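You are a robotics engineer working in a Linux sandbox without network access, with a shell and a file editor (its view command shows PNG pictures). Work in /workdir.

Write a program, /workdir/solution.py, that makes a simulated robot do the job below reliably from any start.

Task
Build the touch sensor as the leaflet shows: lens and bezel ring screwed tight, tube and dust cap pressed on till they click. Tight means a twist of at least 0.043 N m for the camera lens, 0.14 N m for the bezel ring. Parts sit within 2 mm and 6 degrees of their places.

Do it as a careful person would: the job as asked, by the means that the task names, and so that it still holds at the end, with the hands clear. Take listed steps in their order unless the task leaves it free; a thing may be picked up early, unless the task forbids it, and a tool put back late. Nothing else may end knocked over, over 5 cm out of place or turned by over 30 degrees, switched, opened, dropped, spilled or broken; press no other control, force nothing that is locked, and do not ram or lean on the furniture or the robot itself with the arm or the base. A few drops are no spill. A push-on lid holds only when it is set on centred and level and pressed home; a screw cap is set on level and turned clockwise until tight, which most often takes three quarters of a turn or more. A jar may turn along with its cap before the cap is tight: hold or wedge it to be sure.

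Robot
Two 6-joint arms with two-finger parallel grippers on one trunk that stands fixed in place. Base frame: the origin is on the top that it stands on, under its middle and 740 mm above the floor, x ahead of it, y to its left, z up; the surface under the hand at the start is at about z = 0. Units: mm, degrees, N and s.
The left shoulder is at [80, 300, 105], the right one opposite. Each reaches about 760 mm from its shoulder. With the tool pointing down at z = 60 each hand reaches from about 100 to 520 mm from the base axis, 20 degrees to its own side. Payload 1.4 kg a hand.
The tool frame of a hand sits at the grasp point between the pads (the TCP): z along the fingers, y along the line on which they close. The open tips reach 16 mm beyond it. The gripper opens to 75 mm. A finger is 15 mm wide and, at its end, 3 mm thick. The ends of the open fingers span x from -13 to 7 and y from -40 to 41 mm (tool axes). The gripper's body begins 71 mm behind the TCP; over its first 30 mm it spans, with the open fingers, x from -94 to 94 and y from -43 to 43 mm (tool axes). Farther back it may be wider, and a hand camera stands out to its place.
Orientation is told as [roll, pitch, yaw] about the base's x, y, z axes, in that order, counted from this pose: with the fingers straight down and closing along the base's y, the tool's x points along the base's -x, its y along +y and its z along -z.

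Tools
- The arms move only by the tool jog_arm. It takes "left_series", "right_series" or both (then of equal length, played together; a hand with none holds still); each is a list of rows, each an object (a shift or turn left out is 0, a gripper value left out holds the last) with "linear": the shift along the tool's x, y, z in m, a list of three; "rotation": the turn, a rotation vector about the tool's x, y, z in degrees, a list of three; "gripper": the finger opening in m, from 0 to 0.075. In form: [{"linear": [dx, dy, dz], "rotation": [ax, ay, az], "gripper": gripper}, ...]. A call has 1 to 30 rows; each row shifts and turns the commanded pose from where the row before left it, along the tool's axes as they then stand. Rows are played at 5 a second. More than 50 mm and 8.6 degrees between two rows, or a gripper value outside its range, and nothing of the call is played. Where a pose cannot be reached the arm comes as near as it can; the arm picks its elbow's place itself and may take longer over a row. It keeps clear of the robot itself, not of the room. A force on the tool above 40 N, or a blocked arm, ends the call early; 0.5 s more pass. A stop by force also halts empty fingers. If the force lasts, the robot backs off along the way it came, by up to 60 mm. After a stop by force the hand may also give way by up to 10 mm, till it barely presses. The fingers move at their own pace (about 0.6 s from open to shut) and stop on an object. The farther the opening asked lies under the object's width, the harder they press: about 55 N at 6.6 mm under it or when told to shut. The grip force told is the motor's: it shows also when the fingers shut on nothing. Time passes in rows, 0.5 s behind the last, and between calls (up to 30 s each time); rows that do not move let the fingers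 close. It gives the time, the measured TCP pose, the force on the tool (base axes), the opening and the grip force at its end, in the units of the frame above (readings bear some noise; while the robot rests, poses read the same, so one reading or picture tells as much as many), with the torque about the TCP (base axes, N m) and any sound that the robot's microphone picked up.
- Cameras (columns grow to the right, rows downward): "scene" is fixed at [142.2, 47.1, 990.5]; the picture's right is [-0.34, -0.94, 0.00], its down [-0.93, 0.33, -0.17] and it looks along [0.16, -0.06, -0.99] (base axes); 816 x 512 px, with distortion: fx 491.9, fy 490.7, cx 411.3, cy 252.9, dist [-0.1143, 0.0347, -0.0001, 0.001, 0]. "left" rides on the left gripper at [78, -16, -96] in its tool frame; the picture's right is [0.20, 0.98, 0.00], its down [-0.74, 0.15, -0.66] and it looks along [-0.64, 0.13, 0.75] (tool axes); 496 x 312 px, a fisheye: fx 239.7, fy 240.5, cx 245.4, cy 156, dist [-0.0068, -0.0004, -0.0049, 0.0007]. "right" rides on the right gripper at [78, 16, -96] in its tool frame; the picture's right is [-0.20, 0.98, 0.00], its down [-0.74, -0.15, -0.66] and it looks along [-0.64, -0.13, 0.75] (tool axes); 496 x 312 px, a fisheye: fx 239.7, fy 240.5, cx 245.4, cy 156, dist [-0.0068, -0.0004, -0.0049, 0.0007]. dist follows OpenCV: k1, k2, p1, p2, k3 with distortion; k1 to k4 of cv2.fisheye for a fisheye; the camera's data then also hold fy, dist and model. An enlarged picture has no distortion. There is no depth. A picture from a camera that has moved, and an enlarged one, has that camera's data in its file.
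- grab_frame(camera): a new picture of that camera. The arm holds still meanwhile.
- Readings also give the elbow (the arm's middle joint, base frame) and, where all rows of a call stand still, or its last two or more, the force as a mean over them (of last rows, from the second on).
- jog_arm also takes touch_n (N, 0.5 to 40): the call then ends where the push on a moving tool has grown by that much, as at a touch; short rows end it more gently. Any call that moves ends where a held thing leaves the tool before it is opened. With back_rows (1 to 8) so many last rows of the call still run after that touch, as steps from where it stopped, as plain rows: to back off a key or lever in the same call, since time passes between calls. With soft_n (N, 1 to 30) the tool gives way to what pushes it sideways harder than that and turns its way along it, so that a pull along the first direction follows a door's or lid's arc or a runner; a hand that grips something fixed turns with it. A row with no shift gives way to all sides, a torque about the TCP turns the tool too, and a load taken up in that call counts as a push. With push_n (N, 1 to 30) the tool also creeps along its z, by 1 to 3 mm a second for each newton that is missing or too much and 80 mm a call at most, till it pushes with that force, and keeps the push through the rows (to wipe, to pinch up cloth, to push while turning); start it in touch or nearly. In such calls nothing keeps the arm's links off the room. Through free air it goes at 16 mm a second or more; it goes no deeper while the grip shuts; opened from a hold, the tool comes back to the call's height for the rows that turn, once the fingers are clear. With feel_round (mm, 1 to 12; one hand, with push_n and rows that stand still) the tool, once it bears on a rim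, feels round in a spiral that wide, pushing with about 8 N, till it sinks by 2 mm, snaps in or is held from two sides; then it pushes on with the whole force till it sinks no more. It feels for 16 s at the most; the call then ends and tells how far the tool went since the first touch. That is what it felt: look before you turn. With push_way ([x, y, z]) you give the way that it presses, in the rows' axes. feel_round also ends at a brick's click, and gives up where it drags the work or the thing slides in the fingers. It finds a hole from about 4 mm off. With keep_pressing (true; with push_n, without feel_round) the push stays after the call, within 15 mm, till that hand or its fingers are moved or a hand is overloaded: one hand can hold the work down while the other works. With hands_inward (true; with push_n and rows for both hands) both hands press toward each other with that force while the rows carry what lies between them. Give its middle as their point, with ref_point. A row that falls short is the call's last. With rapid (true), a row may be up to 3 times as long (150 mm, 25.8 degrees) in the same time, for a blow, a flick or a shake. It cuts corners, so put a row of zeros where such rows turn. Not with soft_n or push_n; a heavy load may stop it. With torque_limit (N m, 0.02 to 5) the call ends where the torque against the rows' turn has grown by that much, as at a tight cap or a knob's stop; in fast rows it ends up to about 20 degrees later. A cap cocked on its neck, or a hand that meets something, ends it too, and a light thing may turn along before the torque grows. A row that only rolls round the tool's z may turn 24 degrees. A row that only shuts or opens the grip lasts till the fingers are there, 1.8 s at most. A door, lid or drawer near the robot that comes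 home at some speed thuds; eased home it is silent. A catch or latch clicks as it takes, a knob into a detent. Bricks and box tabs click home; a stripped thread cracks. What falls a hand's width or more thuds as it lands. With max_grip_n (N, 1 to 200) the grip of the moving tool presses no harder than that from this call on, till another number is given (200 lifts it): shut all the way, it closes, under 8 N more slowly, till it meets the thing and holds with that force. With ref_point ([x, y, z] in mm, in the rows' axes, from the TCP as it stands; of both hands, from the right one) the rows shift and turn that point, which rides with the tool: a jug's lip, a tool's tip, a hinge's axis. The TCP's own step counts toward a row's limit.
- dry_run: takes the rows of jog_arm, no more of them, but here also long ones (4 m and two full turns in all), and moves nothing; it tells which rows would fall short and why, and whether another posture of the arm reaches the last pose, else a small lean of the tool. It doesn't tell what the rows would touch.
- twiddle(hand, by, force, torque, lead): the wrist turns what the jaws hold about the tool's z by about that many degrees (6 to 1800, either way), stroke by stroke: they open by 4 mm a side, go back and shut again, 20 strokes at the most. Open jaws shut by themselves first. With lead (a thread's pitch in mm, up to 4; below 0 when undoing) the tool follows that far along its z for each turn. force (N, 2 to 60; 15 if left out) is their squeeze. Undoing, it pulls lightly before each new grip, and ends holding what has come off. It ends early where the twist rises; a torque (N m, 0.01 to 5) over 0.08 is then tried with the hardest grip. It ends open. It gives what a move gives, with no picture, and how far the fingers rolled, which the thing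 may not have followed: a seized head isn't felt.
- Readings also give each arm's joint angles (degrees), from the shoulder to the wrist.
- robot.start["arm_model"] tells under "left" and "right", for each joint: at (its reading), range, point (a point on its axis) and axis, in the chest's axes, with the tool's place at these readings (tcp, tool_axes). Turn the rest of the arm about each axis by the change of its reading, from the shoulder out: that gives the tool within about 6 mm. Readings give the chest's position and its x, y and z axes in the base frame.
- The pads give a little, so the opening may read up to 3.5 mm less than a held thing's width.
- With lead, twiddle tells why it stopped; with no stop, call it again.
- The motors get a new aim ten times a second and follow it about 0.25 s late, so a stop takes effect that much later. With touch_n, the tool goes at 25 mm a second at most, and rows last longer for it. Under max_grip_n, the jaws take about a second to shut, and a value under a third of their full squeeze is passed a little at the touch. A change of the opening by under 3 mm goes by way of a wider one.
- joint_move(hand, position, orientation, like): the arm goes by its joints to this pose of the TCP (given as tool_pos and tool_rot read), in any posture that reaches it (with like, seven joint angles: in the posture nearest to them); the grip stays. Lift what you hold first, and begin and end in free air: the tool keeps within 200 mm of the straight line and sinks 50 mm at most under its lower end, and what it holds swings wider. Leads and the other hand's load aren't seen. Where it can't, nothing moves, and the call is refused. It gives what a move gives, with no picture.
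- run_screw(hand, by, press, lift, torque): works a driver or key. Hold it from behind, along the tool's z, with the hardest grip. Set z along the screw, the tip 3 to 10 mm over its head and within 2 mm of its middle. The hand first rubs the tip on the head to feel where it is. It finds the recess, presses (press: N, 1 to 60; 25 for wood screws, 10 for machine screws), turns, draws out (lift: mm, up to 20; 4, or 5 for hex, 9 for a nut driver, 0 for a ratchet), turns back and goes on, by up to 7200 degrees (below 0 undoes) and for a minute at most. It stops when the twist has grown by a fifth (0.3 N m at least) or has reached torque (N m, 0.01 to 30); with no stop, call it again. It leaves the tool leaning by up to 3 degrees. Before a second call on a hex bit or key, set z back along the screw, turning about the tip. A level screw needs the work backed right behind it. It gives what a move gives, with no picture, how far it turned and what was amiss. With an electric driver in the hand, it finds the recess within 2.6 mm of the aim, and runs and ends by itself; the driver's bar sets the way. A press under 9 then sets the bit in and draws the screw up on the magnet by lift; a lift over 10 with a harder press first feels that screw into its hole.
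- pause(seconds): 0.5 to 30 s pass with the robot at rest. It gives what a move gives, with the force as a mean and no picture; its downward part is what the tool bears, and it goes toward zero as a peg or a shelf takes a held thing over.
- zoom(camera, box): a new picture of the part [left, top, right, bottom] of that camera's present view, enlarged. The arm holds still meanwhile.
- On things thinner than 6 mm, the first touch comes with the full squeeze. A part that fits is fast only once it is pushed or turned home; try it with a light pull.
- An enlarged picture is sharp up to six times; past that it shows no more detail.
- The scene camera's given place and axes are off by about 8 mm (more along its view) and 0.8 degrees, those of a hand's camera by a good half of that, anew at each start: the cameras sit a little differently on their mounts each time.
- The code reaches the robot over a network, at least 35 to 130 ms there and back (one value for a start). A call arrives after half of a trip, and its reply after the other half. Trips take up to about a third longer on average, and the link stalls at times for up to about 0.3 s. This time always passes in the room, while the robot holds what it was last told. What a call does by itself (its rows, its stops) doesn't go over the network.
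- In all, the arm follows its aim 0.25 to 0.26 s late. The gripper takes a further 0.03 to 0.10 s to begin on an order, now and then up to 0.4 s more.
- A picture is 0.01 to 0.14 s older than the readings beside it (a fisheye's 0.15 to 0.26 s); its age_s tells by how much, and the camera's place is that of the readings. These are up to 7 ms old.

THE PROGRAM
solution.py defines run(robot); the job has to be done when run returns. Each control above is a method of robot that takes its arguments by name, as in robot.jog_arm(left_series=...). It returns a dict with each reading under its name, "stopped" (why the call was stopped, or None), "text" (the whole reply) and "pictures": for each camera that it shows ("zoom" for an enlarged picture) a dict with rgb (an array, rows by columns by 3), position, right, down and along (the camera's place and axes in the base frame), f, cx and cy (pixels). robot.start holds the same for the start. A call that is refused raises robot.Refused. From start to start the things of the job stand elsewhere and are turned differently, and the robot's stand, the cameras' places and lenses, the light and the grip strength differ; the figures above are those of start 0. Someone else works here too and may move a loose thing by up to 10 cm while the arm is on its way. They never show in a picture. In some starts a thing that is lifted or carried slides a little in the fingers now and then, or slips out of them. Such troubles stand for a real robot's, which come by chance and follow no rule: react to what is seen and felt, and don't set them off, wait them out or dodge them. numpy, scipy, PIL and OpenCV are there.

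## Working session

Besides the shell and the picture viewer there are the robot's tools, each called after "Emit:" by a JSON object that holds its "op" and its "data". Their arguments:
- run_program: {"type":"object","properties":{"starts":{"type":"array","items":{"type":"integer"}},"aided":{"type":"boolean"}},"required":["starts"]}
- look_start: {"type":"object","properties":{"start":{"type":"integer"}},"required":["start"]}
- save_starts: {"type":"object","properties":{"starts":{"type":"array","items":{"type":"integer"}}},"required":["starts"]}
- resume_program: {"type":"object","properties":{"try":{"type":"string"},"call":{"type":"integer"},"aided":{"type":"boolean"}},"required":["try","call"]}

Start 0 reads:
t: 0.0
left_tool_pos: [398.2, 294.1, 120.1]
left_tool_rot: [-0.6, 0.1, 0.3]
left_wrist_force: [-0.8, 0.1, -0.7]
left_torque: [-0.01, -0.04, 0.02]
left_grip_width: 75.0
left_gripper_force: 0.1
left_joint angles: [0.6, 24.9, 0.0, 75.3, 79.9, 89.4, 0.9]
left_elbow: [192.7, 300.8, 344.0]
right_tool_pos: [398.3, -295.1, 125.1]
right_tool_rot: [0.5, 0.3, -0.2]
right_wrist_force: [0.6, 0.5, 0.1]
right_torque: [-0.03, -0.04, -0.01]
right_grip_width: 75.0
right_gripper_force: 0.0
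right_joint angles: [0.5, 25.2, 0.0, 73.7, 81.4, 89.5, 0.7]
right_elbow: [190.5, -300.6, 343.9]
chest position: [-0.1, -0.2, 105.0]
chest axes: [[1.0, 0.0, 0.0], [0.0, 1.0, 0.0], [0.0, 0.0, 1.0]]
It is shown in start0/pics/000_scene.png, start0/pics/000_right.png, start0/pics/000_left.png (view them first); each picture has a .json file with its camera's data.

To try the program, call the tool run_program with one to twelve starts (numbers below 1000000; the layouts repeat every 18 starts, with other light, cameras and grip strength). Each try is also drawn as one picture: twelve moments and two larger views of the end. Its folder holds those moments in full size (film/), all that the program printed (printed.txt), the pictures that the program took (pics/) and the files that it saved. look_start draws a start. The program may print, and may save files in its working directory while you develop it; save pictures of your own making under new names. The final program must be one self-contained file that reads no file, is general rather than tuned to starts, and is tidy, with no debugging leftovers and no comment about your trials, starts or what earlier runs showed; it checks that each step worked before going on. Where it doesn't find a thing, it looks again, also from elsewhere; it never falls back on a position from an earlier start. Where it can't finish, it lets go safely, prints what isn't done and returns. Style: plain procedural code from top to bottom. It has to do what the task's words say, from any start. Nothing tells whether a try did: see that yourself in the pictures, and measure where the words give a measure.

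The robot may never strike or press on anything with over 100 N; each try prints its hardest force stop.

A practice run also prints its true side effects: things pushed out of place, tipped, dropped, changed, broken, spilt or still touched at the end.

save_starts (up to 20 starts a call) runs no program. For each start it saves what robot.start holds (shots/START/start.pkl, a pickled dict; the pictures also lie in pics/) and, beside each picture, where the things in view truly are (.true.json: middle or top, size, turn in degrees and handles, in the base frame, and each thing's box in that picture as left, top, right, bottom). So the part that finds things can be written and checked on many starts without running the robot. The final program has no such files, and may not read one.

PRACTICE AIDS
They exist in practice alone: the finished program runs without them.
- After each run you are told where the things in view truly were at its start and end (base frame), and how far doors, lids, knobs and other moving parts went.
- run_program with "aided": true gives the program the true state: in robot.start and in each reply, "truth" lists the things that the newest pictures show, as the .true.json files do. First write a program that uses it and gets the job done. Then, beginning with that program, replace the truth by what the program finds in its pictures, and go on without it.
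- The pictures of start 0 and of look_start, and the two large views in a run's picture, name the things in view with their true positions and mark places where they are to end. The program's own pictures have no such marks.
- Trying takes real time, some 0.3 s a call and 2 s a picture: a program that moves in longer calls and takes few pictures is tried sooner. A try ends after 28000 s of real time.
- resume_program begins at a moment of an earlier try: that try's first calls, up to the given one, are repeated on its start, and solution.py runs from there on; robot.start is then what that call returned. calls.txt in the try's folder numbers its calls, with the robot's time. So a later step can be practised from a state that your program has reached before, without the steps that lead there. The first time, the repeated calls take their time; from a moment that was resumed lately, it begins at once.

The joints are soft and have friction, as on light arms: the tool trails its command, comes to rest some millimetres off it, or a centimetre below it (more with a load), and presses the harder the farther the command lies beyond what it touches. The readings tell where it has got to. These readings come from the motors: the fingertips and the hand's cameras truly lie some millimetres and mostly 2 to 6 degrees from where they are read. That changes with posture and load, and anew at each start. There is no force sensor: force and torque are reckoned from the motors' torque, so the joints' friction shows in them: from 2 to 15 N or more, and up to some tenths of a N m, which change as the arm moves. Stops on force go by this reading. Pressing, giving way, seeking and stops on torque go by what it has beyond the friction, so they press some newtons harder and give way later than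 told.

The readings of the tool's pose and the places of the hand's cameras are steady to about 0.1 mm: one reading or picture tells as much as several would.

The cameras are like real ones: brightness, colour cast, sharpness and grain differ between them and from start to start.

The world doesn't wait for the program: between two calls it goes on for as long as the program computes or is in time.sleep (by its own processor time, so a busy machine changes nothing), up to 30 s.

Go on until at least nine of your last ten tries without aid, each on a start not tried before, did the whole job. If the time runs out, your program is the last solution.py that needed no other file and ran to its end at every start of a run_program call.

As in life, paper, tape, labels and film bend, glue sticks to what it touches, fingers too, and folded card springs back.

```bash
cd /workdir; ls -laR . | head -50; cat start0/pics/*.json; nproc; free -g; python3 -c "import cv2, scipy, numpy; print(cv2.__version__, scipy.__version__, numpy.__version__)"
```

```text
.:
total 16
drwxr-xr-x  4 agent agent 4096 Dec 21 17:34 .
drwxr-xr-x 22 root  root  4096 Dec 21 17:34 ..
drwxr-xr-x  2 agent agent 4096 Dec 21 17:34 pics
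drwxr-xr-x  3 agent agent 4096 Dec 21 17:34 start0

./pics:
total 8
drwxr-xr-x 2 agent agent 4096 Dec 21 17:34 .
drwxr-xr-x 4 agent agent 4096 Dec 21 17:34 ..

./start0:
total 12
drwxr-xr-x 3 agent agent 4096 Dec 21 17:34 .
drwxr-xr-x 4 agent agent 4096 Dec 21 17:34 ..
drwxr-xr-x 2 agent agent 4096 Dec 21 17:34 pics

./start0/pics:
total 908
drwxr-xr-x 2 agent agent   4096 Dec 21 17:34 .
drwxr-xr-x 3 agent agent   4096 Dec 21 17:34 ..
-rw-r--r-- 1 agent agent    270 Jan  1  1970 000_left.json
-rw-r--r-- 1 agent agent 183140 Jan  1  1970 000_left.png
-rw-r--r-- 1 agent agent    273 Jan  1  1970 000_right.json
-rw-r--r-- 1 agent agent 192666 Jan  1  1970 000_right.png
-rw-r--r-- 1 agent agent    271 Jan  1  1970 000_scene.json
-rw-r--r-- 1 agent agent 528300 Jan  1  1970 000_scene.png
{"position": [320.2, 280.0, 217.7], "right": [-0.2086, 0.978, -0.0112], "down": [0.7388, 0.165, 0.6535], "along": [0.641, 0.128, -0.7568], "f": 239.7, "cx": 245.4, "cy": 156.0, "fy": 240.5, "dist": [-0.0068, -0.0004, -0.0049, 0.0007], "model": "fisheye", "age_s": 0.197}{"position": [321.1, -279.4, 221.4], "right": [0.2064, 0.9784, 0.0077], "down": [0.741, -0.1615, 0.6518], "along": [0.639, -0.1289, -0.7584], "f": 239.7, "cx": 245.4, "cy": 156.0, "fy": 240.5, "dist": [-0.0068, -0.0004, -0.0049, 0.0007], "model": "fisheye", "age_s": 0.203}{"position": [142.2, 47.1, 990.5], "right": [-0.3356, -0.942, 0.0], "down": [-0.9291, 0.3309, -0.1651], "along": [0.1555, -0.0554, -0.9863], "f": 491.9, "cx": 411.3, "cy": 252.9, "fy": 490.7, "dist": [-0.1143, 0.0347, -0.0001, 0.001, 0], "model": "radial", "age_s": 0.05}2
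               total        used        free      shared  buff/cache   available
Mem:               3           0           3           0           0           3
Swap:              0           0           0
4.12.0 1.16.1 2.3.5
```

View /workdir/start0/pics/000_scene.png

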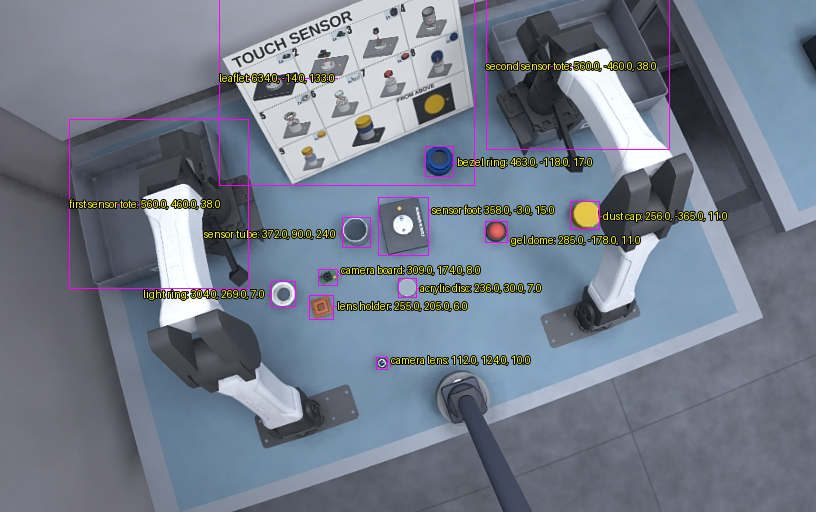

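View /workdir/start0/pics/000_right.png

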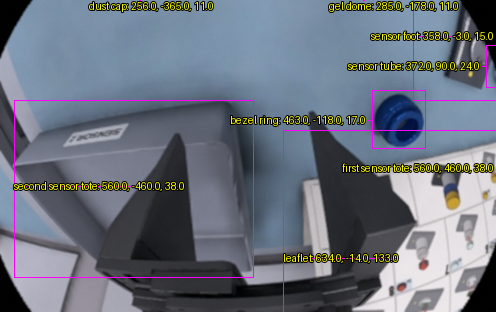

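View /workdir/start0/pics/000_left.png

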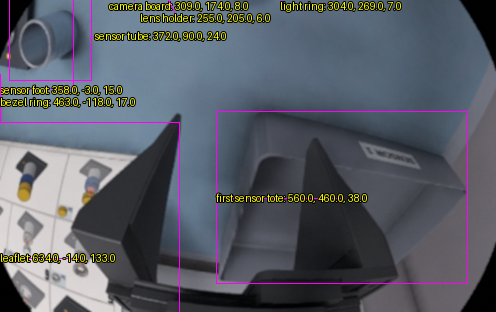

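Emit:
{"op": "save_starts", "data": {"starts": [0,1,2,3,4,5,6,7,8,9,10,11,12,13,14,15,16,17]}}

```text
shots/0: start.pkl, pics/000_scene.true.json, pics/000_right.true.json, pics/000_left.true.json
shots/1: start.pkl, pics/000_scene.true.json, pics/000_right.true.json, pics/000_left.true.json
shots/2: start.pkl, pics/000_scene.true.json, pics/000_right.true.json, pics/000_left.true.json
shots/3: start.pkl, pics/000_scene.true.json, pics/000_right.true.json, pics/000_left.true.json
shots/4: start.pkl, pics/000_scene.true.json, pics/000_right.true.json, pics/000_left.true.json
shots/5: start.pkl, pics/000_scene.true.json, pics/000_right.true.json, pics/000_left.true.json
shots/6: start.pkl, pics/000_scene.true.json, pics/000_right.true.json, pics/000_left.true.json
shots/7: start.pkl, pics/000_scene.true.json, pics/000_right.true.json, pics/000_left.true.json
shots/8: start.pkl, pics/000_scene.true.json, pics/000_right.true.json, pics/000_left.true.json
shots/9: start.pkl, pics/000_scene.true.json, pics/000_right.true.json, pics/000_left.true.json
shots/10: start.pkl, pics/000_scene.true.json, pics/000_right.true.json, pics/000_left.true.json
shots/11: start.pkl, pics/000_scene.true.json, pics/000_right.true.json, pics/000_left.true.json
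shots/12: start.pkl, pics/000_scene.true.json, pics/000_right.true.json, pics/000_left.true.json
shots/13: start.pkl, pics/000_scene.true.json, pics/000_right.true.json, pics/000_left.true.json
shots/14: start.pkl, pics/000_scene.true.json, pics/000_right.true.json, pics/000_left.true.json
shots/15: start.pkl, pics/000_scene.true.json, pics/000_right.true.json, pics/000_left.true.json
shots/16: start.pkl, pics/000_scene.true.json, pics/000_right.true.json, pics/000_left.true.json
shots/17: start.pkl, pics/000_scene.true.json, pics/000_right.true.json, pics/000_left.true.json
```

```bash
cd /workdir; cat > solution.py <<'E'
import numpy as np
def run(robot):
    print({k:v for k,v in robot.start.items() if k!='pictures'})
    print([m for m in dir(robot) if not m.startswith('__')])
    for box in ([215,0,480,190],[225,20,345,110],[320,0,470,90],[260,90,380,190],[360,40,480,140],[330,185,440,265],[260,255,350,325],[410,135,470,185],[470,190,610,255],[360,270,430,380]):
        r=robot.zoom(camera='scene',box=box)
        print({k:v for k,v in r.items() if k!='pictures'})
        print({k:(v if k!='rgb' else v.shape) for k,v in r['pictures']['zoom'].items()})
E
```

```text
(no output)
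```

Emit:
{"op": "run_program", "data": {"starts": [0], "aided": true}}

```text
start 0: the program ran to its end; ended at 2 s after 10 calls; force stops 0; side effects: none; picture: runs/002_start0/film.png
truly, at the start (base frame, mm): sensor foot middle [358.0, -3.0, 15.0], turned -7.0 degrees; camera board middle [309.0, 174.0, 8.0], turned -80.0 degrees; light ring middle [304.0, 269.0, 7.0], turned 170.0 degrees; acrylic disc middle [236.0, 30.0, 7.0], turned 119.0 degrees; gel dome middle [285.0, -178.0, 11.0], turned 111.0 degrees; camera lens middle [112.0, 124.0, 10.0], turned -34.0 degrees; sensor tube middle [372.0, 90.0, 24.0], turned 102.0 degrees; bezel ring middle [463.0, -118.0, 17.0], turned 176.0 degrees; dust cap middle [256.0, -365.0, 11.0], turned 76.0 degrees; lens holder middle [255.0, 205.0, 6.0], turned -90.0 degrees; first sensor tote middle [560.0, 460.0, 38.0], turned -90.0 degrees; second sensor tote middle [560.0, -460.0, 38.0], turned -90.0 degrees; leaflet middle [634.0, -14.0, 133.0], turned -85.0 degrees
truly, at the end (base frame, mm): sensor foot middle [358.0, -3.0, 15.0], turned -7.0 degrees; camera board middle [309.0, 174.0, 8.0], turned -80.0 degrees; light ring middle [304.0, 269.0, 7.0], turned 170.0 degrees; acrylic disc middle [236.0, 30.0, 7.0], turned 119.0 degrees; gel dome middle [285.0, -178.0, 11.0], turned 111.0 degrees; camera lens middle [112.0, 124.0, 10.0], turned -34.0 degrees; sensor tube middle [372.0, 90.0, 24.0], turned 102.0 degrees; bezel ring middle [463.0, -118.0, 17.0], turned 176.0 degrees; dust cap middle [256.0, -365.0, 11.0], turned 76.0 degrees; lens holder middle [255.0, 205.0, 6.0], turned -90.0 degrees; first sensor tote middle [560.0, 460.0, 38.0], turned -90.0 degrees; second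 sensor tote middle [560.0, -460.0, 38.0], turned -90.0 degrees; leaflet middle [634.0, -14.0, 133.0], turned -85.0 degrees
265.0], 'yaw': -85.0, 'tilt': 0, 'foot_top_z': [0.0, 265.0]}]}
{'position': array([142.2,  47.1, 990.5]), 'right': array([-0.3356, -0.942 ,  0.    ]), 'down': array([-0.9291,  0.3309, -0.1651]), 'along': array([ 0.1555, -0.0554, -0.9863]), 'f': 2793.2, 'cx': -334.1, 'cy': 431.3, 'age_s': 0.025, 'rgb': (510, 816, 3)}
{'stopped': None, 'text': '4.58 times; it has an f, cx and cy of its own', '4.58 times; it has an f, cx and cy of its own': '', 'truth': [{'name': 'sensor foot', 'centre': [358.0, -3.0, 15.0], 'size': [104.0, 84.0, 30.0], 'yaw': -7.0, 'tilt': 0, 'foot_top_z': [0.0, 30.0]}, {'name': 'camera board', 'centre': [309.0, 174.0, 8.0], 'size': [36.0, 20.0, 16.0], 'yaw': -80.0, 'tilt': 0, 'foot_top_z': [0.0, 16.0]}, {'name': 'light ring', 'centre': [304.0, 269.0, 7.0], 'size': [49.0, 49.0, 14.0], 'yaw': 170.0, 'tilt': 0, 'foot_top_z': [0.0, 14.0]}, {'name': 'acrylic disc', 'centre': [236.0, 30.0, 7.0], 'size': [36.0, 36.0, 14.0], 'yaw': 119.0, 'tilt': 0, 'foot_top_z': [0.0, 14.0]}, {'name': 'gel dome', 'centre': [285.0, -178.0, 11.0], 'size': [43.0, 43.0, 22.0], 'yaw': 111.0, 'tilt': 0, 'foot_top_z': [0.0, 22.0]}, {'name': 'camera lens', 'centre': [112.0, 124.0, 10.0], 'size': [20.0, 20.0, 20.0], 'yaw': -34.0, 'tilt': 0, 'foot_top_z': [0.0, 20.0]}, {'name': 'sensor tube', 'centre': [372.0, 90.0, 24.0], 'size': [49.0, 49.0, 48.0], 'yaw': 102.0, 'tilt': 0, 'foot_top_z': [0.0, 48.0]}, {'name': 'bezel ring', 'centre': [463.0, -118.0, 17.0], 'size': [57.0, 57.0, 34.0], 'yaw': 176.0, 'tilt': 0, 'foot_top_z': [0.0, 34.0]}, {'name': 'dust cap', 'centre': [256.0, -365.0, 11.0], 'size': [56.0, 56.0, 21.0], 'yaw': 76.0, 'tilt': 0, 'foot_top_z': [0.0, 21.0]},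 {'name': 'lens holder', 'centre': [255.0, 205.0, 6.0], 'size': [38.0, 38.0, 12.0], 'yaw': -90.0, 'tilt': 0, 'foot_top_z': [0.0, 12.0]}, {'name': 'first sensor tote', 'centre': [560.0, 460.0, 38.0], 'size': [300.0, 260.0, 75.0], 'yaw': -90.0, 'tilt': 0, 'foot_top_z': [0.0, 75.0]}, {'name': 'second sensor tote', 'centre': [560.0, -460.0, 38.0], 'size': [300.0, 260.0, 75.0], 'yaw': -90.0, 'tilt': 0, 'foot_top_z': [0.0, 75.0]}, {'name': 'leaflet', 'centre': [634.0, -14.0, 133.0], 'size': [420.0, 193.0, 265.0], 'yaw': -85.0, 'tilt': 0, 'foot_top_z': [0.0, 265.0]}]}
{'position': array([142.2,  47.1, 990.5]), 'right': array([-0.3356, -0.942 ,  0.    ]), 'down': array([-0.9291,  0.3309, -0.1651]), 'along': array([ 0.1555, -0.0554, -0.9863]), 'f': 2251.6, 'cx': 483.4, 'cy': -78.8, 'age_s': 0.051, 'rgb': (510, 816, 3)}
```

```bash
cd /workdir; ls -R runs/002_start0 | head -60; head -c 5000 runs/002_start0/printed.txt; cat runs/002_start0/calls.txt; ls shots/0 shots/0/pics; cat shots/0/pics/000_scene.true.json
```

```text
runs/002_start0:
calls.txt
film
film.png
pics
printed.txt
solution.py

runs/002_start0/film:
00_0s.png
01_0s.png
02_0s.png
03_0s.png
04_0s.png
05_0s.png
06_2s.png
07_2s.png
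08_2s.png
09_2s.png
10_2s.png
11_2s.png

runs/002_start0/pics:
000_left.json
000_left.png
000_right.json
000_right.png
000_scene.json
000_scene.png
001_zoom.json
001_zoom.png
002_zoom.json
002_zoom.png
003_zoom.json
003_zoom.png
004_zoom.json
004_zoom.png
005_zoom.json
005_zoom.png
006_zoom.json
006_zoom.png
007_zoom.json
007_zoom.png
008_zoom.json
008_zoom.png
009_zoom.json
009_zoom.png
010_zoom.json
010_zoom.png
{'stopped': None, 'text': 't: 0.0\nleft_tool_pos: [398.2, 294.1, 120.1]\nleft_tool_rot: [-0.6, 0.1, 0.3]\nleft_wrist_force: [-0.8, 0.1, -0.7]\nleft_torque: [-0.01, -0.04, 0.02]\nleft_grip_width: 75.0\nleft_gripper_force: 0.1\nleft_joint angles: [0.6, 24.9, 0.0, 75.3, 79.9, 89.4, 0.9]\nleft_elbow: [192.7, 300.8, 344.0]\nright_tool_pos: [398.3, -295.1, 125.1]\nright_tool_rot: [0.5, 0.3, -0.2]\nright_wrist_force: [0.6, 0.5, 0.1]\nright_torque: [-0.03, -0.04, -0.01]\nright_grip_width: 75.0\nright_gripper_force: 0.0\nright_joint angles: [0.5, 25.2, 0.0, 73.7, 81.4, 89.5, 0.7]\nright_elbow: [190.5, -300.6, 343.9]\nchest position: [-0.1, -0.2, 105.0]\nchest axes: [[1.0, 0.0, 0.0], [0.0, 1.0, 0.0], [0.0, 0.0, 1.0]]', 't': 0.0, 'left_tool_pos': [398.2, 294.1, 120.1], 'left_tool_rot': [-0.6, 0.1, 0.3], 'left_wrist_force': [-0.8, 0.1, -0.7], 'left_torque': [-0.01, -0.04, 0.02], 'left_grip_width': 75.0, 'left_gripper_force': 0.1, 'left_joint angles': [0.6, 24.9, 0.0, 75.3, 79.9, 89.4, 0.9], 'left_elbow': [192.7, 300.8, 344.0], 'right_tool_pos': [398.3, -295.1, 125.1], 'right_tool_rot': [0.5, 0.3, -0.2], 'right_wrist_force': [0.6, 0.5, 0.1], 'right_torque': [-0.03, -0.04, -0.01], 'right_grip_width': 75.0, 'right_gripper_force': 0.0, 'right_joint angles': [0.5, 25.2, 0.0, 73.7, 81.4, 89.5, 0.7], 'right_elbow': [190.5, -300.6, 343.9], 'chest position': [-0.1, -0.2, 105.0], 'chest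 axes': [[1.0, 0.0, 0.0], [0.0, 1.0, 0.0], [0.0, 0.0, 1.0]], 'truth': [{'name': 'sensor foot', 'centre': [358.0, -3.0, 15.0], 'size': [104.0, 84.0, 30.0], 'yaw': -7.0, 'tilt': 0, 'foot_top_z': [0.0, 30.0]}, {'name': 'camera board', 'centre': [309.0, 174.0, 8.0], 'size': [36.0, 20.0, 16.0], 'yaw': -80.0, 'tilt': 0, 'foot_top_z': [0.0, 16.0]}, {'name': 'light ring', 'centre': [304.0, 269.0, 7.0], 'size': [49.0, 49.0, 14.0], 'yaw': 170.0, 'tilt': 0, 'foot_top_z': [0.0, 14.0]}, {'name': 'acrylic disc', 'centre': [236.0, 30.0, 7.0], 'size': [36.0, 36.0, 14.0], 'yaw': 119.0, 'tilt': 0, 'foot_top_z': [0.0, 14.0]}, {'name': 'gel dome', 'centre': [285.0, -178.0, 11.0], 'size': [43.0, 43.0, 22.0], 'yaw': 111.0, 'tilt': 0, 'foot_top_z': [0.0, 22.0]}, {'name': 'camera lens', 'centre': [112.0, 124.0, 10.0], 'size': [20.0, 20.0, 20.0], 'yaw': -34.0, 'tilt': 0, 'foot_top_z': [0.0, 20.0]}, {'name': 'sensor tube', 'centre': [372.0, 90.0, 24.0], 'size': [49.0, 49.0, 48.0], 'yaw': 102.0, 'tilt': 0, 'foot_top_z': [0.0, 48.0]}, {'name': 'bezel ring', 'centre': [463.0, -118.0, 17.0], 'size': [57.0, 57.0, 34.0], 'yaw': 176.0, 'tilt': 0, 'foot_top_z': [0.0, 34.0]}, {'name': 'dust cap', 'centre': [256.0, -365.0, 11.0], 'size': [56.0, 56.0, 21.0], 'yaw': 76.0, 'tilt': 0, 'foot_top_z': [0.0, 21.0]}, {'name': 'lens holder', 'centre': [255.0, 205.0, 6.0], 'size': [38.0, 38.0, 12.0], 'yaw': -90.0, 'tilt': 0, 'foot_top_z': [0.0, 12.0]}, {'name': 'first sensor tote', 'centre': [560.0, 460.0, 38.0], 'size': [300.0, 260.0, 75.0], 'yaw': -90.0, 'tilt': 0, 'foot_top_z': [0.0, 75.0]}, {'name': 'second sensor tote', 'centre': [560.0, -460.0, 38.0], 'size': [300.0, 260.0, 75.0], 'yaw': -90.0, 'tilt': 0, 'foot_top_z': [0.0, 75.0]}, {'name': 'leaflet', 'centre': [634.0, -14.0, 133.0], 'size': [420.0, 193.0, 265.0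], 'yaw': -85.0, 'tilt': 0, 'foot_top_z': [0.0, 265.0]}], 'arm_model': {'left': {'at': [0.57, 24.87, 0.0, 75.33, 79.92, 89.36, 0.91], 'range': [[-148.0, 173.0], [-88.0, 118.0], [0.0, 0.0], [2.0, 175.0], [-88.0, 88.0], [2.0, 178.0], [-118.0, 118.0]], 'point': [[60.0, 300.0, -40.9], [80.0, 299.8, 0.0], [80.0, 299.8, 0.0], [191.0, 298.7, 239.5], [442.8, 296.2, 255.2], [482.1, 295.8, 181.1], [442.5, 295.8, 145.9]], 'axis': [[0.0, 0.0, -1.0], [0.0099, 1.0, 0.0], [0.0, 0.0, 0.0], [0.0099, 1.0, 0.0], [0.0099, 1.0, 0.0], [1.0, -0.0099, -0.0021], [0.0022, 0.0112, 0.9999]], 'slides': [False, False, False, False, False, False, False], 'tcp': [398.2, 294.1, 15.0], 'tool_axes': [[-1.0, -0.0061, 0.0023], [-0.0061, 0.9999, -0.0112], [-0.0022, -0.0112, -0.9999]]}, 'right': {'at': [0.5, 25.21, 0.0, 73.68, 81.41, 89.46, 0.67], 'range': [[-148.0, 173.0], [-88.0, 118.0], [0.0, 0.0], [2.0, 175.0], [-88.0, 88.0], [2.0, 178.0], [-118.0, 118.0]], 'point': [[60.0, -300.0, -40.9], [80.0, -299.8, 0.0], [80.0, -299.8, 0.0], [192.5, -298.8, 238.9], [443.8, -296.6, 260.3], [482.9, -296.3, 186.1], [443.2, -296.3, 151.0]], 'axis': [[0.0, 0.0, 1.0], [-0.0087, 1.0, 0.0], [0.0, 0.0, 0.0], [-0.0087, 1.0, 0.0], [-0.0087, 1.0, 0.0], [-1.0, -0.0087, 0.0054], [-0.0055, 0.0094, -0.9999]], 'slides': [False, False, False, False, False, False, False], 'tcp': [398.5, -295.0, 20.2], 'tool_axes': [[-1.0, 0.0031, 0.0055], [0.0031, 1.0, 0.0094], [-0.0055, 0.0094, -0.9999]]}}}
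['Refused', '_answer', '_n', 'start']
{'stopped': None, 'text': '2.52 times; it has an f, cx and cy of its own', '2.52 times; it has an f, cx and cy of its own': '', 'truth': [{'name': 'sensor foot', 'centre': [358.0, -3.0, 15.0], 'size': [104.0, 84.0, 30.0], 'yaw': -7.0, 'tilt': 0, 'foot_top_z': [0.0, 30.0]}, {'name': 'camera board', 'centre': [309.0, 1741 0.1 s zoom
2 0.3 s zoom
3 0.5 s zoom
4 0.7 s zoom
5 0.8 s zoom
6 1.0 s zoom
7 1.1 s zoom
8 1.3 s zoom
9 1.5 s zoom
10 1.7 s zoom
shots/0:
pics
start.pkl

shots/0/pics:
000_left.json
000_left.png
000_left.true.json
000_right.json
000_right.png
000_right.true.json
000_scene.json
000_scene.png
000_scene.true.json
{"time_s": 0.0, "things": [{"name": "sensor foot", "centre": [358.0, -3.0, 15.0], "size": [104.0, 84.0, 30.0], "yaw": -7.0, "tilt": 0, "foot_top_z": [0.0, 30.0], "box": [378, 197, 428, 255]}, {"name": "camera board", "centre": [309.0, 174.0, 8.0], "size": [36.0, 20.0, 16.0], "yaw": -80.0, "tilt": 0, "foot_top_z": [0.0, 16.0], "box": [318, 269, 337, 285]}, {"name": "light ring", "centre": [304.0, 269.0, 7.0], "size": [49.0, 49.0, 14.0], "yaw": 170.0, "tilt": 0, "foot_top_z": [0.0, 14.0], "box": [271, 281, 295, 306]}, {"name": "acrylic disc", "centre": [236.0, 30.0, 7.0], "size": [36.0, 36.0, 14.0], "yaw": 119.0, "tilt": 0, "foot_top_z": [0.0, 14.0], "box": [398, 278, 416, 297]}, {"name": "gel dome", "centre": [285.0, -178.0, 11.0], "size": [43.0, 43.0, 22.0], "yaw": 111.0, "tilt": 0, "foot_top_z": [0.0, 22.0], "box": [485, 221, 507, 242]}, {"name": "camera lens", "centre": [112.0, 124.0, 10.0], "size": [20.0, 20.0, 20.0], "yaw": -34.0, "tilt": 0, "foot_top_z": [0.0, 20.0], "box": [376, 357, 387, 369]}, {"name": "sensor tube", "centre": [372.0, 90.0, 24.0], "size": [49.0, 49.0, 48.0], "yaw": 102.0, "tilt": 0, "foot_top_z":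 [0.0, 48.0], "box": [342, 217, 370, 247]}, {"name": "bezel ring", "centre": [463.0, -118.0, 17.0], "size": [57.0, 57.0, 34.0], "yaw": 176.0, "tilt": 0, "foot_top_z": [0.0, 34.0], "box": [425, 146, 453, 176]}, {"name": "dust cap", "centre": [256.0, -365.0, 11.0], "size": [56.0, 56.0, 21.0], "yaw": 76.0, "tilt": 0, "foot_top_z": [0.0, 21.0], "box": [570, 201, 599, 229]}, {"name": "lens holder", "centre": [255.0, 205.0, 6.0], "size": [38.0, 38.0, 12.0], "yaw": -90.0, "tilt": 0, "foot_top_z": [0.0, 12.0], "box": [309, 295, 333, 319]}, {"name": "first sensor tote", "centre": [560.0, 460.0, 38.0], "size": [300.0, 260.0, 75.0], "yaw": -90.0, "tilt": 0, "foot_top_z": [0.0, 75.0], "box": [69, 119, 248, 288]}, {"name": "second sensor tote", "centre": [560.0, -460.0, 38.0], "size": [300.0, 260.0, 75.0], "yaw": -90.0, "tilt": 0, "foot_top_z": [0.0, 75.0], "box": [486, -13, 669, 149]}, {"name": "leaflet", "centre": [634.0, -14.0, 133.0], "size": [420.0, 193.0, 265.0], "yaw": -85.0, "tilt": 0, "foot_top_z": [0.0, 265.0], "box": [219, -24, 474, 185]}]}
```

View /workdir/runs/002_start0/pics/001_zoom.png

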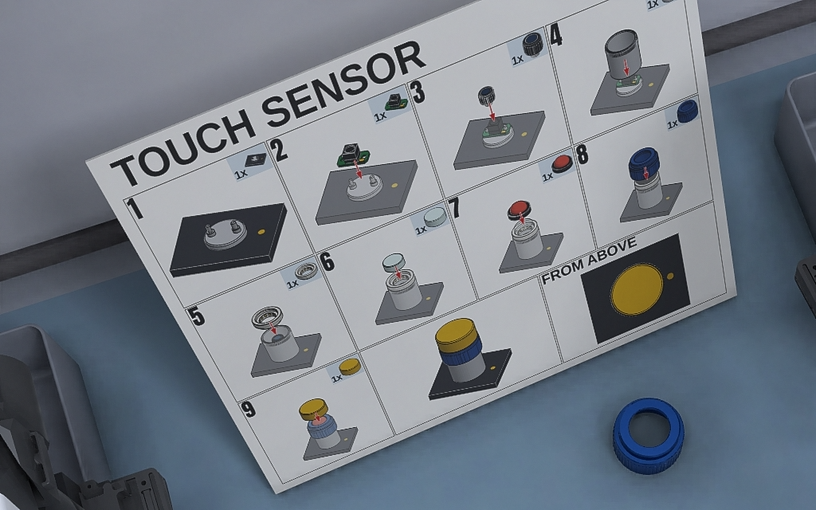

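View /workdir/runs/002_start0/pics/002_zoom.png

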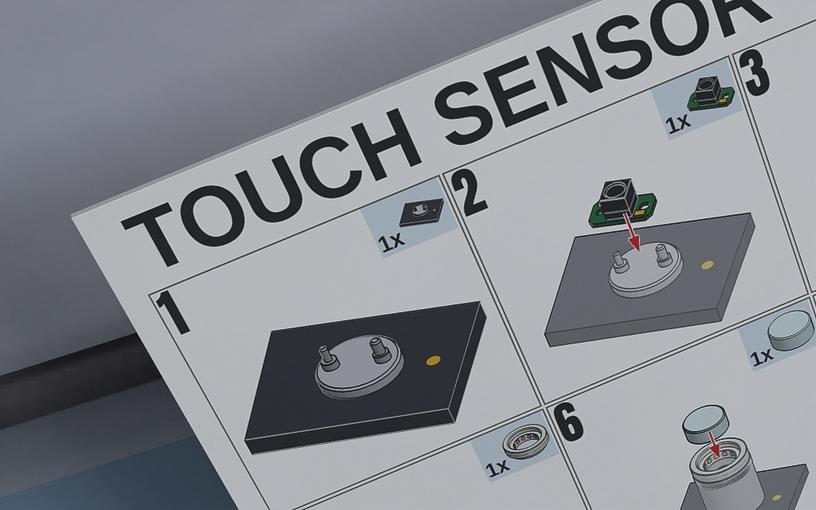

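View /workdir/runs/002_start0/pics/003_zoom.png

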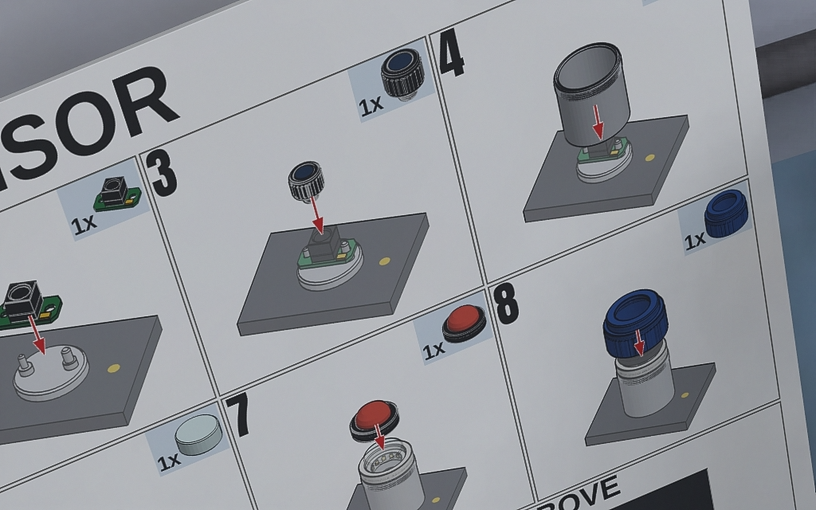

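View /workdir/runs/002_start0/pics/004_zoom.png

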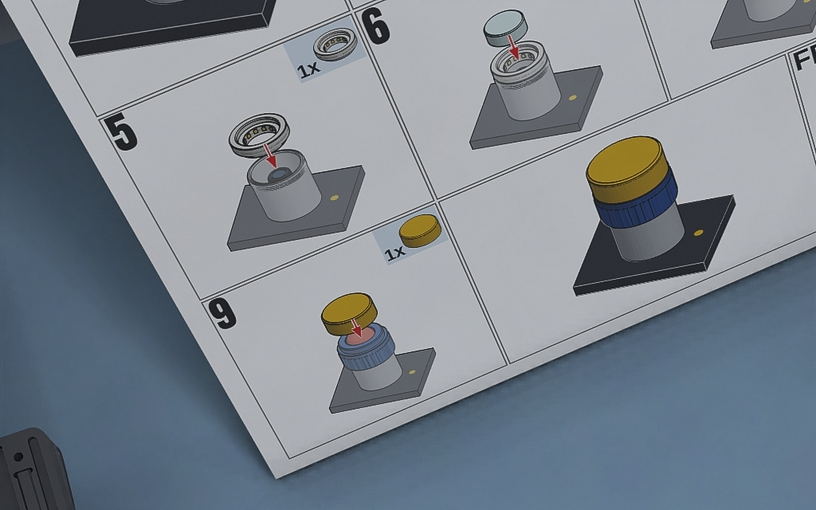

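View /workdir/runs/002_start0/pics/005_zoom.png

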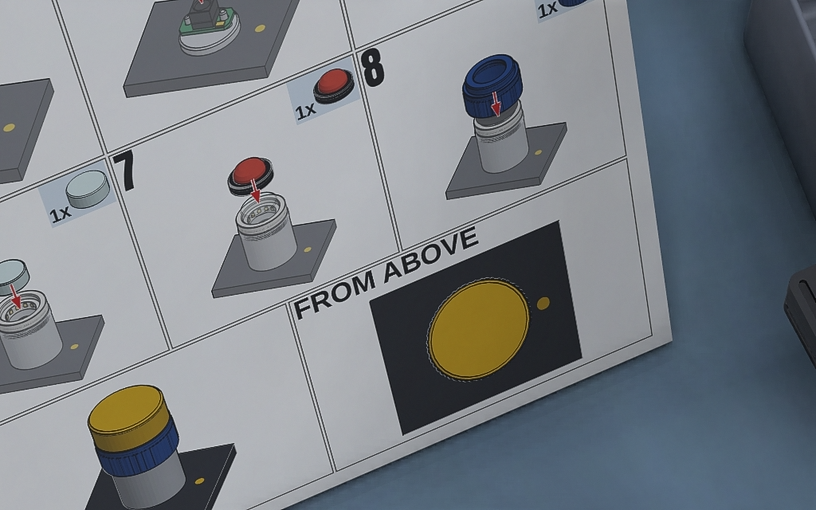

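View /workdir/runs/002_start0/pics/006_zoom.png

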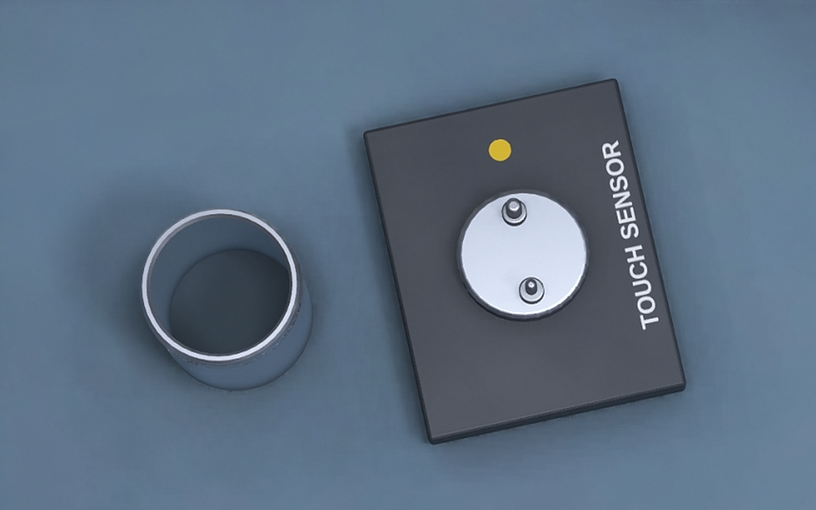

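View /workdir/runs/002_start0/pics/007_zoom.png

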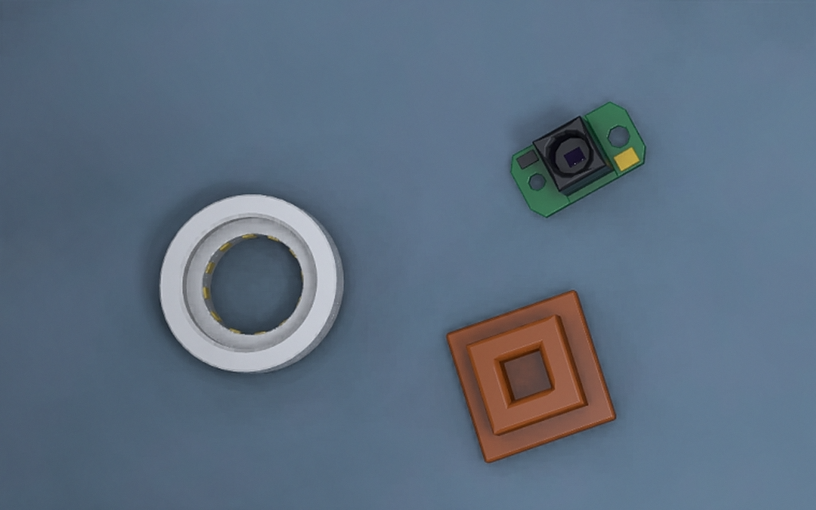

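View /workdir/runs/002_start0/pics/008_zoom.png

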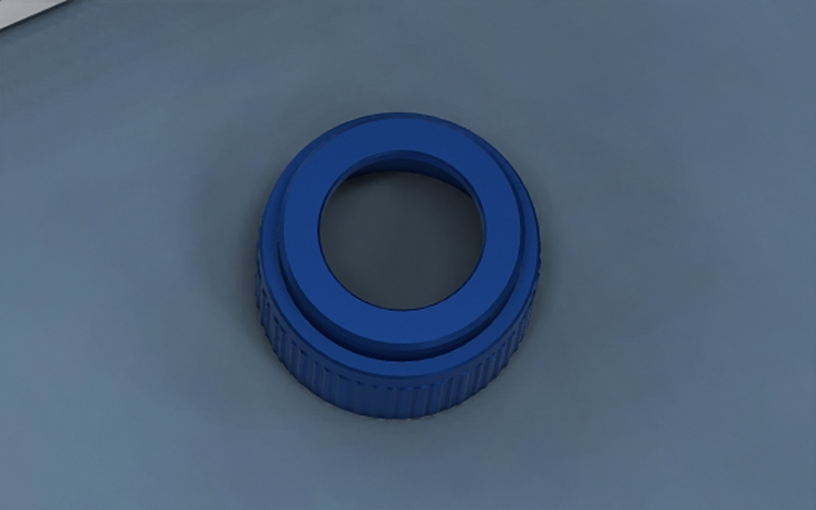

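View /workdir/runs/002_start0/pics/009_zoom.png

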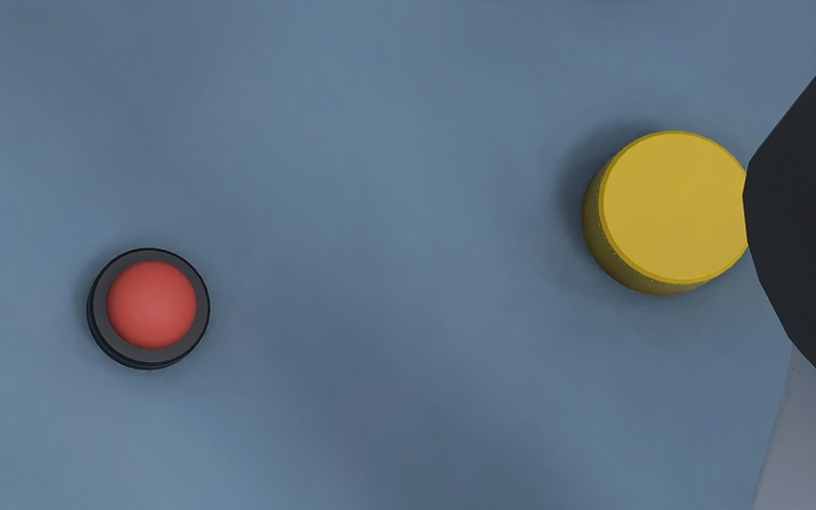

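View /workdir/runs/002_start0/pics/010_zoom.png

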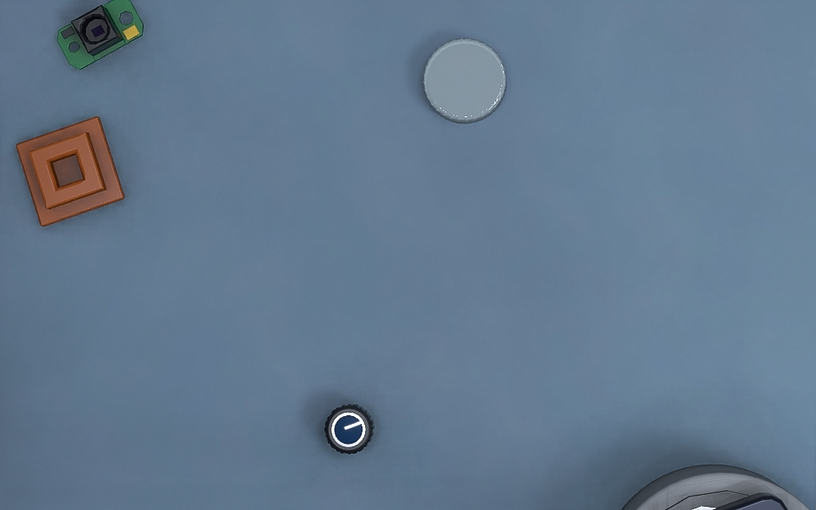

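```bash
cd /workdir; cat > lay.py <<'E'
import json,pickle,numpy as np
from PIL import Image
for s in range(18):
    t=json.load(open(f'shots/{s}/pics/000_scene.true.json'))['things']
    print(s, ' | '.join(f"{x['name'].split()[-1] if 'tote' not in x['name'] else 'tote'} {int(x['centre'][0])},{int(x['centre'][1])},{int(x['centre'][2])} y{int(x['yaw'])}"+(f" T{x['tilt']}" if x['tilt'] else '') for x in t if 'tote' not in x['name']))
for s in range(18):
    t=json.load(open(f'shots/{s}/pics/000_scene.true.json'))['things']
    st=pickle.load(open(f'shots/{s}/start.pkl','rb'))
    print(s,[x['size'] for x in t][:10]==[x['size'] for x in json.load(open(f'shots/0/pics/000_scene.true.json'))['things']][:10], st['pictures']['scene']['position'], st['left_tool_pos'], st['right_tool_pos'],[x['centre'] for x in t if 'tote' in x['name']])
W=Image.new('RGB',(3*620,3*400))
for k in range(2):
    for i in range(9):
        W.paste(Image.open(f'shots/{9*k+i}/pics/000_scene.png').crop((100,50,720,450)),((i%3)*620,(i//3)*400))
    W.save(f'pics/lay{k}.png')
E
python3 lay.py
```

```text
0 foot 358,-3,15 y-7 | board 309,174,8 y-80 | ring 304,269,7 y170 | disc 236,30,7 y119 | dome 285,-178,11 y111 | lens 112,124,10 y-34 | tube 372,90,24 y102 | ring 463,-118,17 y176 | cap 256,-365,11 y76 | holder 255,205,6 y-90 | leaflet 634,-14,133 y-85
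1 foot 164,-70,15 y-134 | board 303,352,8 y-121 | ring 309,225,7 y-128 | disc 306,-8,7 y-71 | dome 250,-306,11 y85 | lens 305,415,10 y-16 | tube 278,120,24 y-171 | ring 393,95,17 y-177 | cap 313,-110,11 y97 | holder 205,255,6 y-90 | leaflet 571,17,133 y-85
2 foot 279,-73,15 y133 | board 355,224,8 y32 | ring 80,119,7 y-59 | disc 332,125,7 y-43 | dome 242,-243,11 y-15 | lens 271,155,10 y154 | tube 152,-138,24 y105 | ring 197,68,17 y-1 | cap 231,-431,11 y1 | holder 205,155,6 y-90 | leaflet 522,-32,133 y-91
3 foot 297,-57,15 y21 | board 425,-80,8 y150 | ring 135,193,7 y51 | disc 392,-200,7 y100 | dome 416,5,11 y56 | lens 309,305,10 y172 | tube 169,10,24 y52 | ring 368,111,17 y-21 | cap 148,-188,11 y41 | holder 255,205,6 y-90 | leaflet 588,17,133 y-87
4 foot 137,86,15 y-1 | board 370,286,8 y-138 | ring 216,207,7 y-104 | disc 136,-52,7 y-54 | dome 252,-281,11 y-136 | lens 221,124,10 y94 | tube 322,194,24 y30 | ring 281,-37,17 y-134 | cap 338,-188,11 y141 | holder 255,305,6 y-90 | leaflet 612,88,133 y-86
5 foot 423,-143,15 y-8 | board 201,247,8 y125 | ring 419,41,7 y89 | disc 314,-307,7 y48 | dome 129,-6,11 y-73 | lens 287,23,10 y87 | tube 221,120,24 y71 | ring 94,-110,17 y99 | cap 297,-172,11 y-8 | holder 255,205,6 y-90 | leaflet 654,-36,133 y-92
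6 foot 228,28,15 y104 | board 268,204,8 y98 | ring 159,183,7 y59 | disc 327,133,7 y-17 | dome 433,-25,11 y-92 | lens 377,291,10 y-94 | tube 340,48,24 y-104 | ring 299,-164,17 y-103 | cap 287,-261,11 y-16 | holder 255,305,6 y-90 | leaflet 601,39,133 y-95
7 foot 228,92,15 y178 | board 208,-312,8 y-152 | ring 235,-179,7 y-20 | disc 328,16,7 y-91 | dome 65,164,11 y-4 | lens 94,95,10 y-33 | tube 8,-99,24 y69 | ring -39,198,17 y-19 | cap 284,196,11 y-131 | holder 145,-105,6 y90
8 foot 159,16,15 y-4 | board 213,-154,8 y-108 | ring 354,266,7 y75 | disc 269,-91,7 y32 | dome 287,-346,11 y-78 | lens 294,34,10 y-107 | tube 145,239,24 y-74 | ring 373,11,17 y100 | cap 332,-254,11 y-173 | holder 255,205,6 y-90 | leaflet 593,-12,133 y-99
9 foot 297,49,15 y74 | board 138,195,8 y-19 | ring 342,179,7 y-158 | disc 189,-228,7 y-132 | dome 194,-146,11 y141 | lens 198,115,10 y10 | tube 409,-7,24 y-62 | ring 338,-196,17 y157 | cap 328,-100,11 y-163 | holder 255,205,6 y-90 | leaflet 619,-30,133 y-92
10 foot 209,67,15 y-171 | board 436,-53,8 y-37 | ring 346,412,7 y71 | disc 290,245,7 y112 | dome 149,-66,11 y-82 | lens 315,156,10 y40 | tube 382,66,24 y-150 | ring 198,-172,17 y-163 | cap 282,-51,11 y-55 | holder 255,305,6 y-90 | leaflet 587,42,133 y-95
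11 foot 428,105,15 y125 | board 152,147,8 y162 | ring 392,316,7 y146 | disc 176,69,7 y21 | dome 196,-85,11 y89 | lens 252,486,10 y60 | tube 260,155,24 y92 | ring 431,-136,17 y-69 | cap 220,-204,11 y66 | holder 255,305,6 y-90 | leaflet 611,52,133 y-89
12 foot 124,81,15 y42 | board 419,-112,8 y166 | ring 380,112,7 y-52 | disc 342,-208,7 y57 | dome 252,-220,11 y-44 | lens 309,179,10 y31 | tube 252,70,24 y-166 | ring 150,-57,17 y121 | cap 267,-30,11 y166 | holder 255,205,6 y-90 | leaflet 589,-73,133 y-83
13 foot 379,-6,15 y-36 | board 330,162,8 y-107 | ring 117,128,7 y119 | disc 254,-279,7 y69 | dome 255,-32,11 y12 | lens 172,-192,10 y108 | tube 400,155,24 y85 | ring 379,-175,17 y-48 | cap 368,-285,11 y-48 | holder 255,105,6 y-90 | leaflet 594,-27,133 y-95
14 foot 420,18,15 y-176 | board 319,11,8 y-111 | ring 272,356,7 y22 | disc 132,-97,7 y148 | dome 297,-147,11 y-124 | lens 261,25,10 y115 | tube 171,52,24 y-113 | ring 204,-304,17 y104 | cap 319,-66,11 y-86 | holder 255,205,6 y-90 | leaflet 633,7,133 y-95
15 foot 306,-64,15 y-100 | board 164,-125,8 y-96 | ring 443,-13,7 y-179 | disc 356,77,7 y51 | dome 309,-194,11 y100 | lens 228,251,10 y106 | tube 126,25,24 y72 | ring 409,-194,17 y-43 | cap 203,-248,11 y72 | holder 255,105,6 y-90 | leaflet 651,-93,133 y-93
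16 foot 268,55,15 y12 | board 131,354,8 y26 | ring 382,351,7 y50 | disc 158,112,7 y-51 | dome 156,-36,11 y86 | lens 188,329,10 y-112 | tube 293,215,24 y67 | ring 230,-74,17 y176 | cap 187,-194,11 y137 | holder 255,305,6 y-90 | leaflet 563,128,133 y-94
17 foot 236,-153,15 y-80 | ring 170,224,7 y-169 | disc 282,-307,7 y-57 | dome 158,-425,11 y-168 | lens 160,-2,10 y-153 | tube 23,-154,24 y-162 | ring 289,-457,17 y50 | cap 361,-73,11 y42 | leaflet 592,-233,133 y-89 | holder 205,55,6 y-90
0 True [142.2  47.1 990.5] [398.2, 294.1, 120.1] [398.3, -295.1, 125.1] [[560.0, 460.0, 38.0], [560.0, -460.0, 38.0]]
1 False [ -28.4 -134.9 1006.9] [397.3, 294.2, 122.1] [395.5, -294.4, 126.5] [[510.0, -410.0, 38.0], [510.0, 510.0, 38.0]]
2 False [-158.   371.3  915.2] [398.2, 293.5, 116.9] [397.1, -294.4, 125.0] [[510.0, 410.0, 38.0], [510.0, -510.0, 38.0]]
3 True [ 115.  -115.5  981.1] [397.6, 293.9, 117.9] [397.6, -293.7, 125.2] [[560.0, 460.0, 38.0], [560.0, -460.0, 38.0]]
4 True [-124.1  -46.6  954.6] [397.5, 293.8, 117.3] [398.0, -293.6, 125.4] [[560.0, -360.0, 38.0], [560.0, 560.0, 38.0]]
5 True [ 134.6  -28.5 1010.6] [397.4, 293.9, 117.7] [397.7, -294.0, 125.2] [[560.0, 460.0, 38.0], [560.0, -460.0, 38.0]]
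6 True [-40.  -50.3 966.6] [397.4, 294.0, 116.8] [398.6, -294.6, 124.3] [[560.0, -360.0, 38.0], [560.0, 560.0, 38.0]]
7 True [ 390.7 -106.5 1046.3] [396.9, 293.8, 117.9] [397.5, -294.5, 125.6] []
8 True [-106.5   90.9 1000.3] [397.6, 294.0, 117.2] [397.4, -293.6, 125.5] [[560.0, 460.0, 38.0], [560.0, -460.0, 38.0]]
9 True [  54.3 -113.5  953.1] [397.2, 293.7, 111.9] [397.8, -293.5, 124.3] [[560.0, 460.0, 38.0], [560.0, -460.0, 38.0]]
10 True [  89.3   84.3 1037.7] [397.7, 293.1, 116.9] [397.6, -294.2, 124.8] [[560.0, -360.0, 38.0], [560.0, 560.0, 38.0]]
11 True [ -68.7   62.4 1369.9] [396.5, 294.5, 122.6] [397.9, -294.7, 124.5] [[560.0, -360.0, 38.0], [560.0, 560.0, 38.0]]
12 True [  41.    17.9 1026.1] [397.2, 293.9, 117.2] [398.1, -293.7, 124.6] [[560.0, 460.0, 38.0], [560.0, -460.0, 38.0]]
13 False [  2.6 236.6 976.6] [398.5, 294.7, 116.6] [398.1, -294.3, 124.3] [[560.0, 360.0, 38.0], [560.0, -560.0, 38.0]]
14 True [  21.8 -129.9 1001. ] [396.8, 294.7, 118.1] [397.9, -294.4, 125.0] [[560.0, 460.0, 38.0], [560.0, -460.0, 38.0]]
15 False [-116.8   13.6 1349.4] [397.1, 294.8, 121.2] [396.8, -294.2, 126.5] [[560.0, 360.0, 38.0], [560.0, -560.0, 38.0]]
16 True [-157.5 -498.8  735.8] [397.5, 293.6, 116.6] [397.6, -294.0, 124.7] [[560.0, -360.0, 38.0], [560.0, 560.0, 38.0]]
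17 False [-140.1 -487.6 1360.1] [397.8, 294.0, 118.5] [398.1, -295.1, 125.1] [[510.0, 310.0, 38.0], [510.0, -610.0, 38.0]]
```

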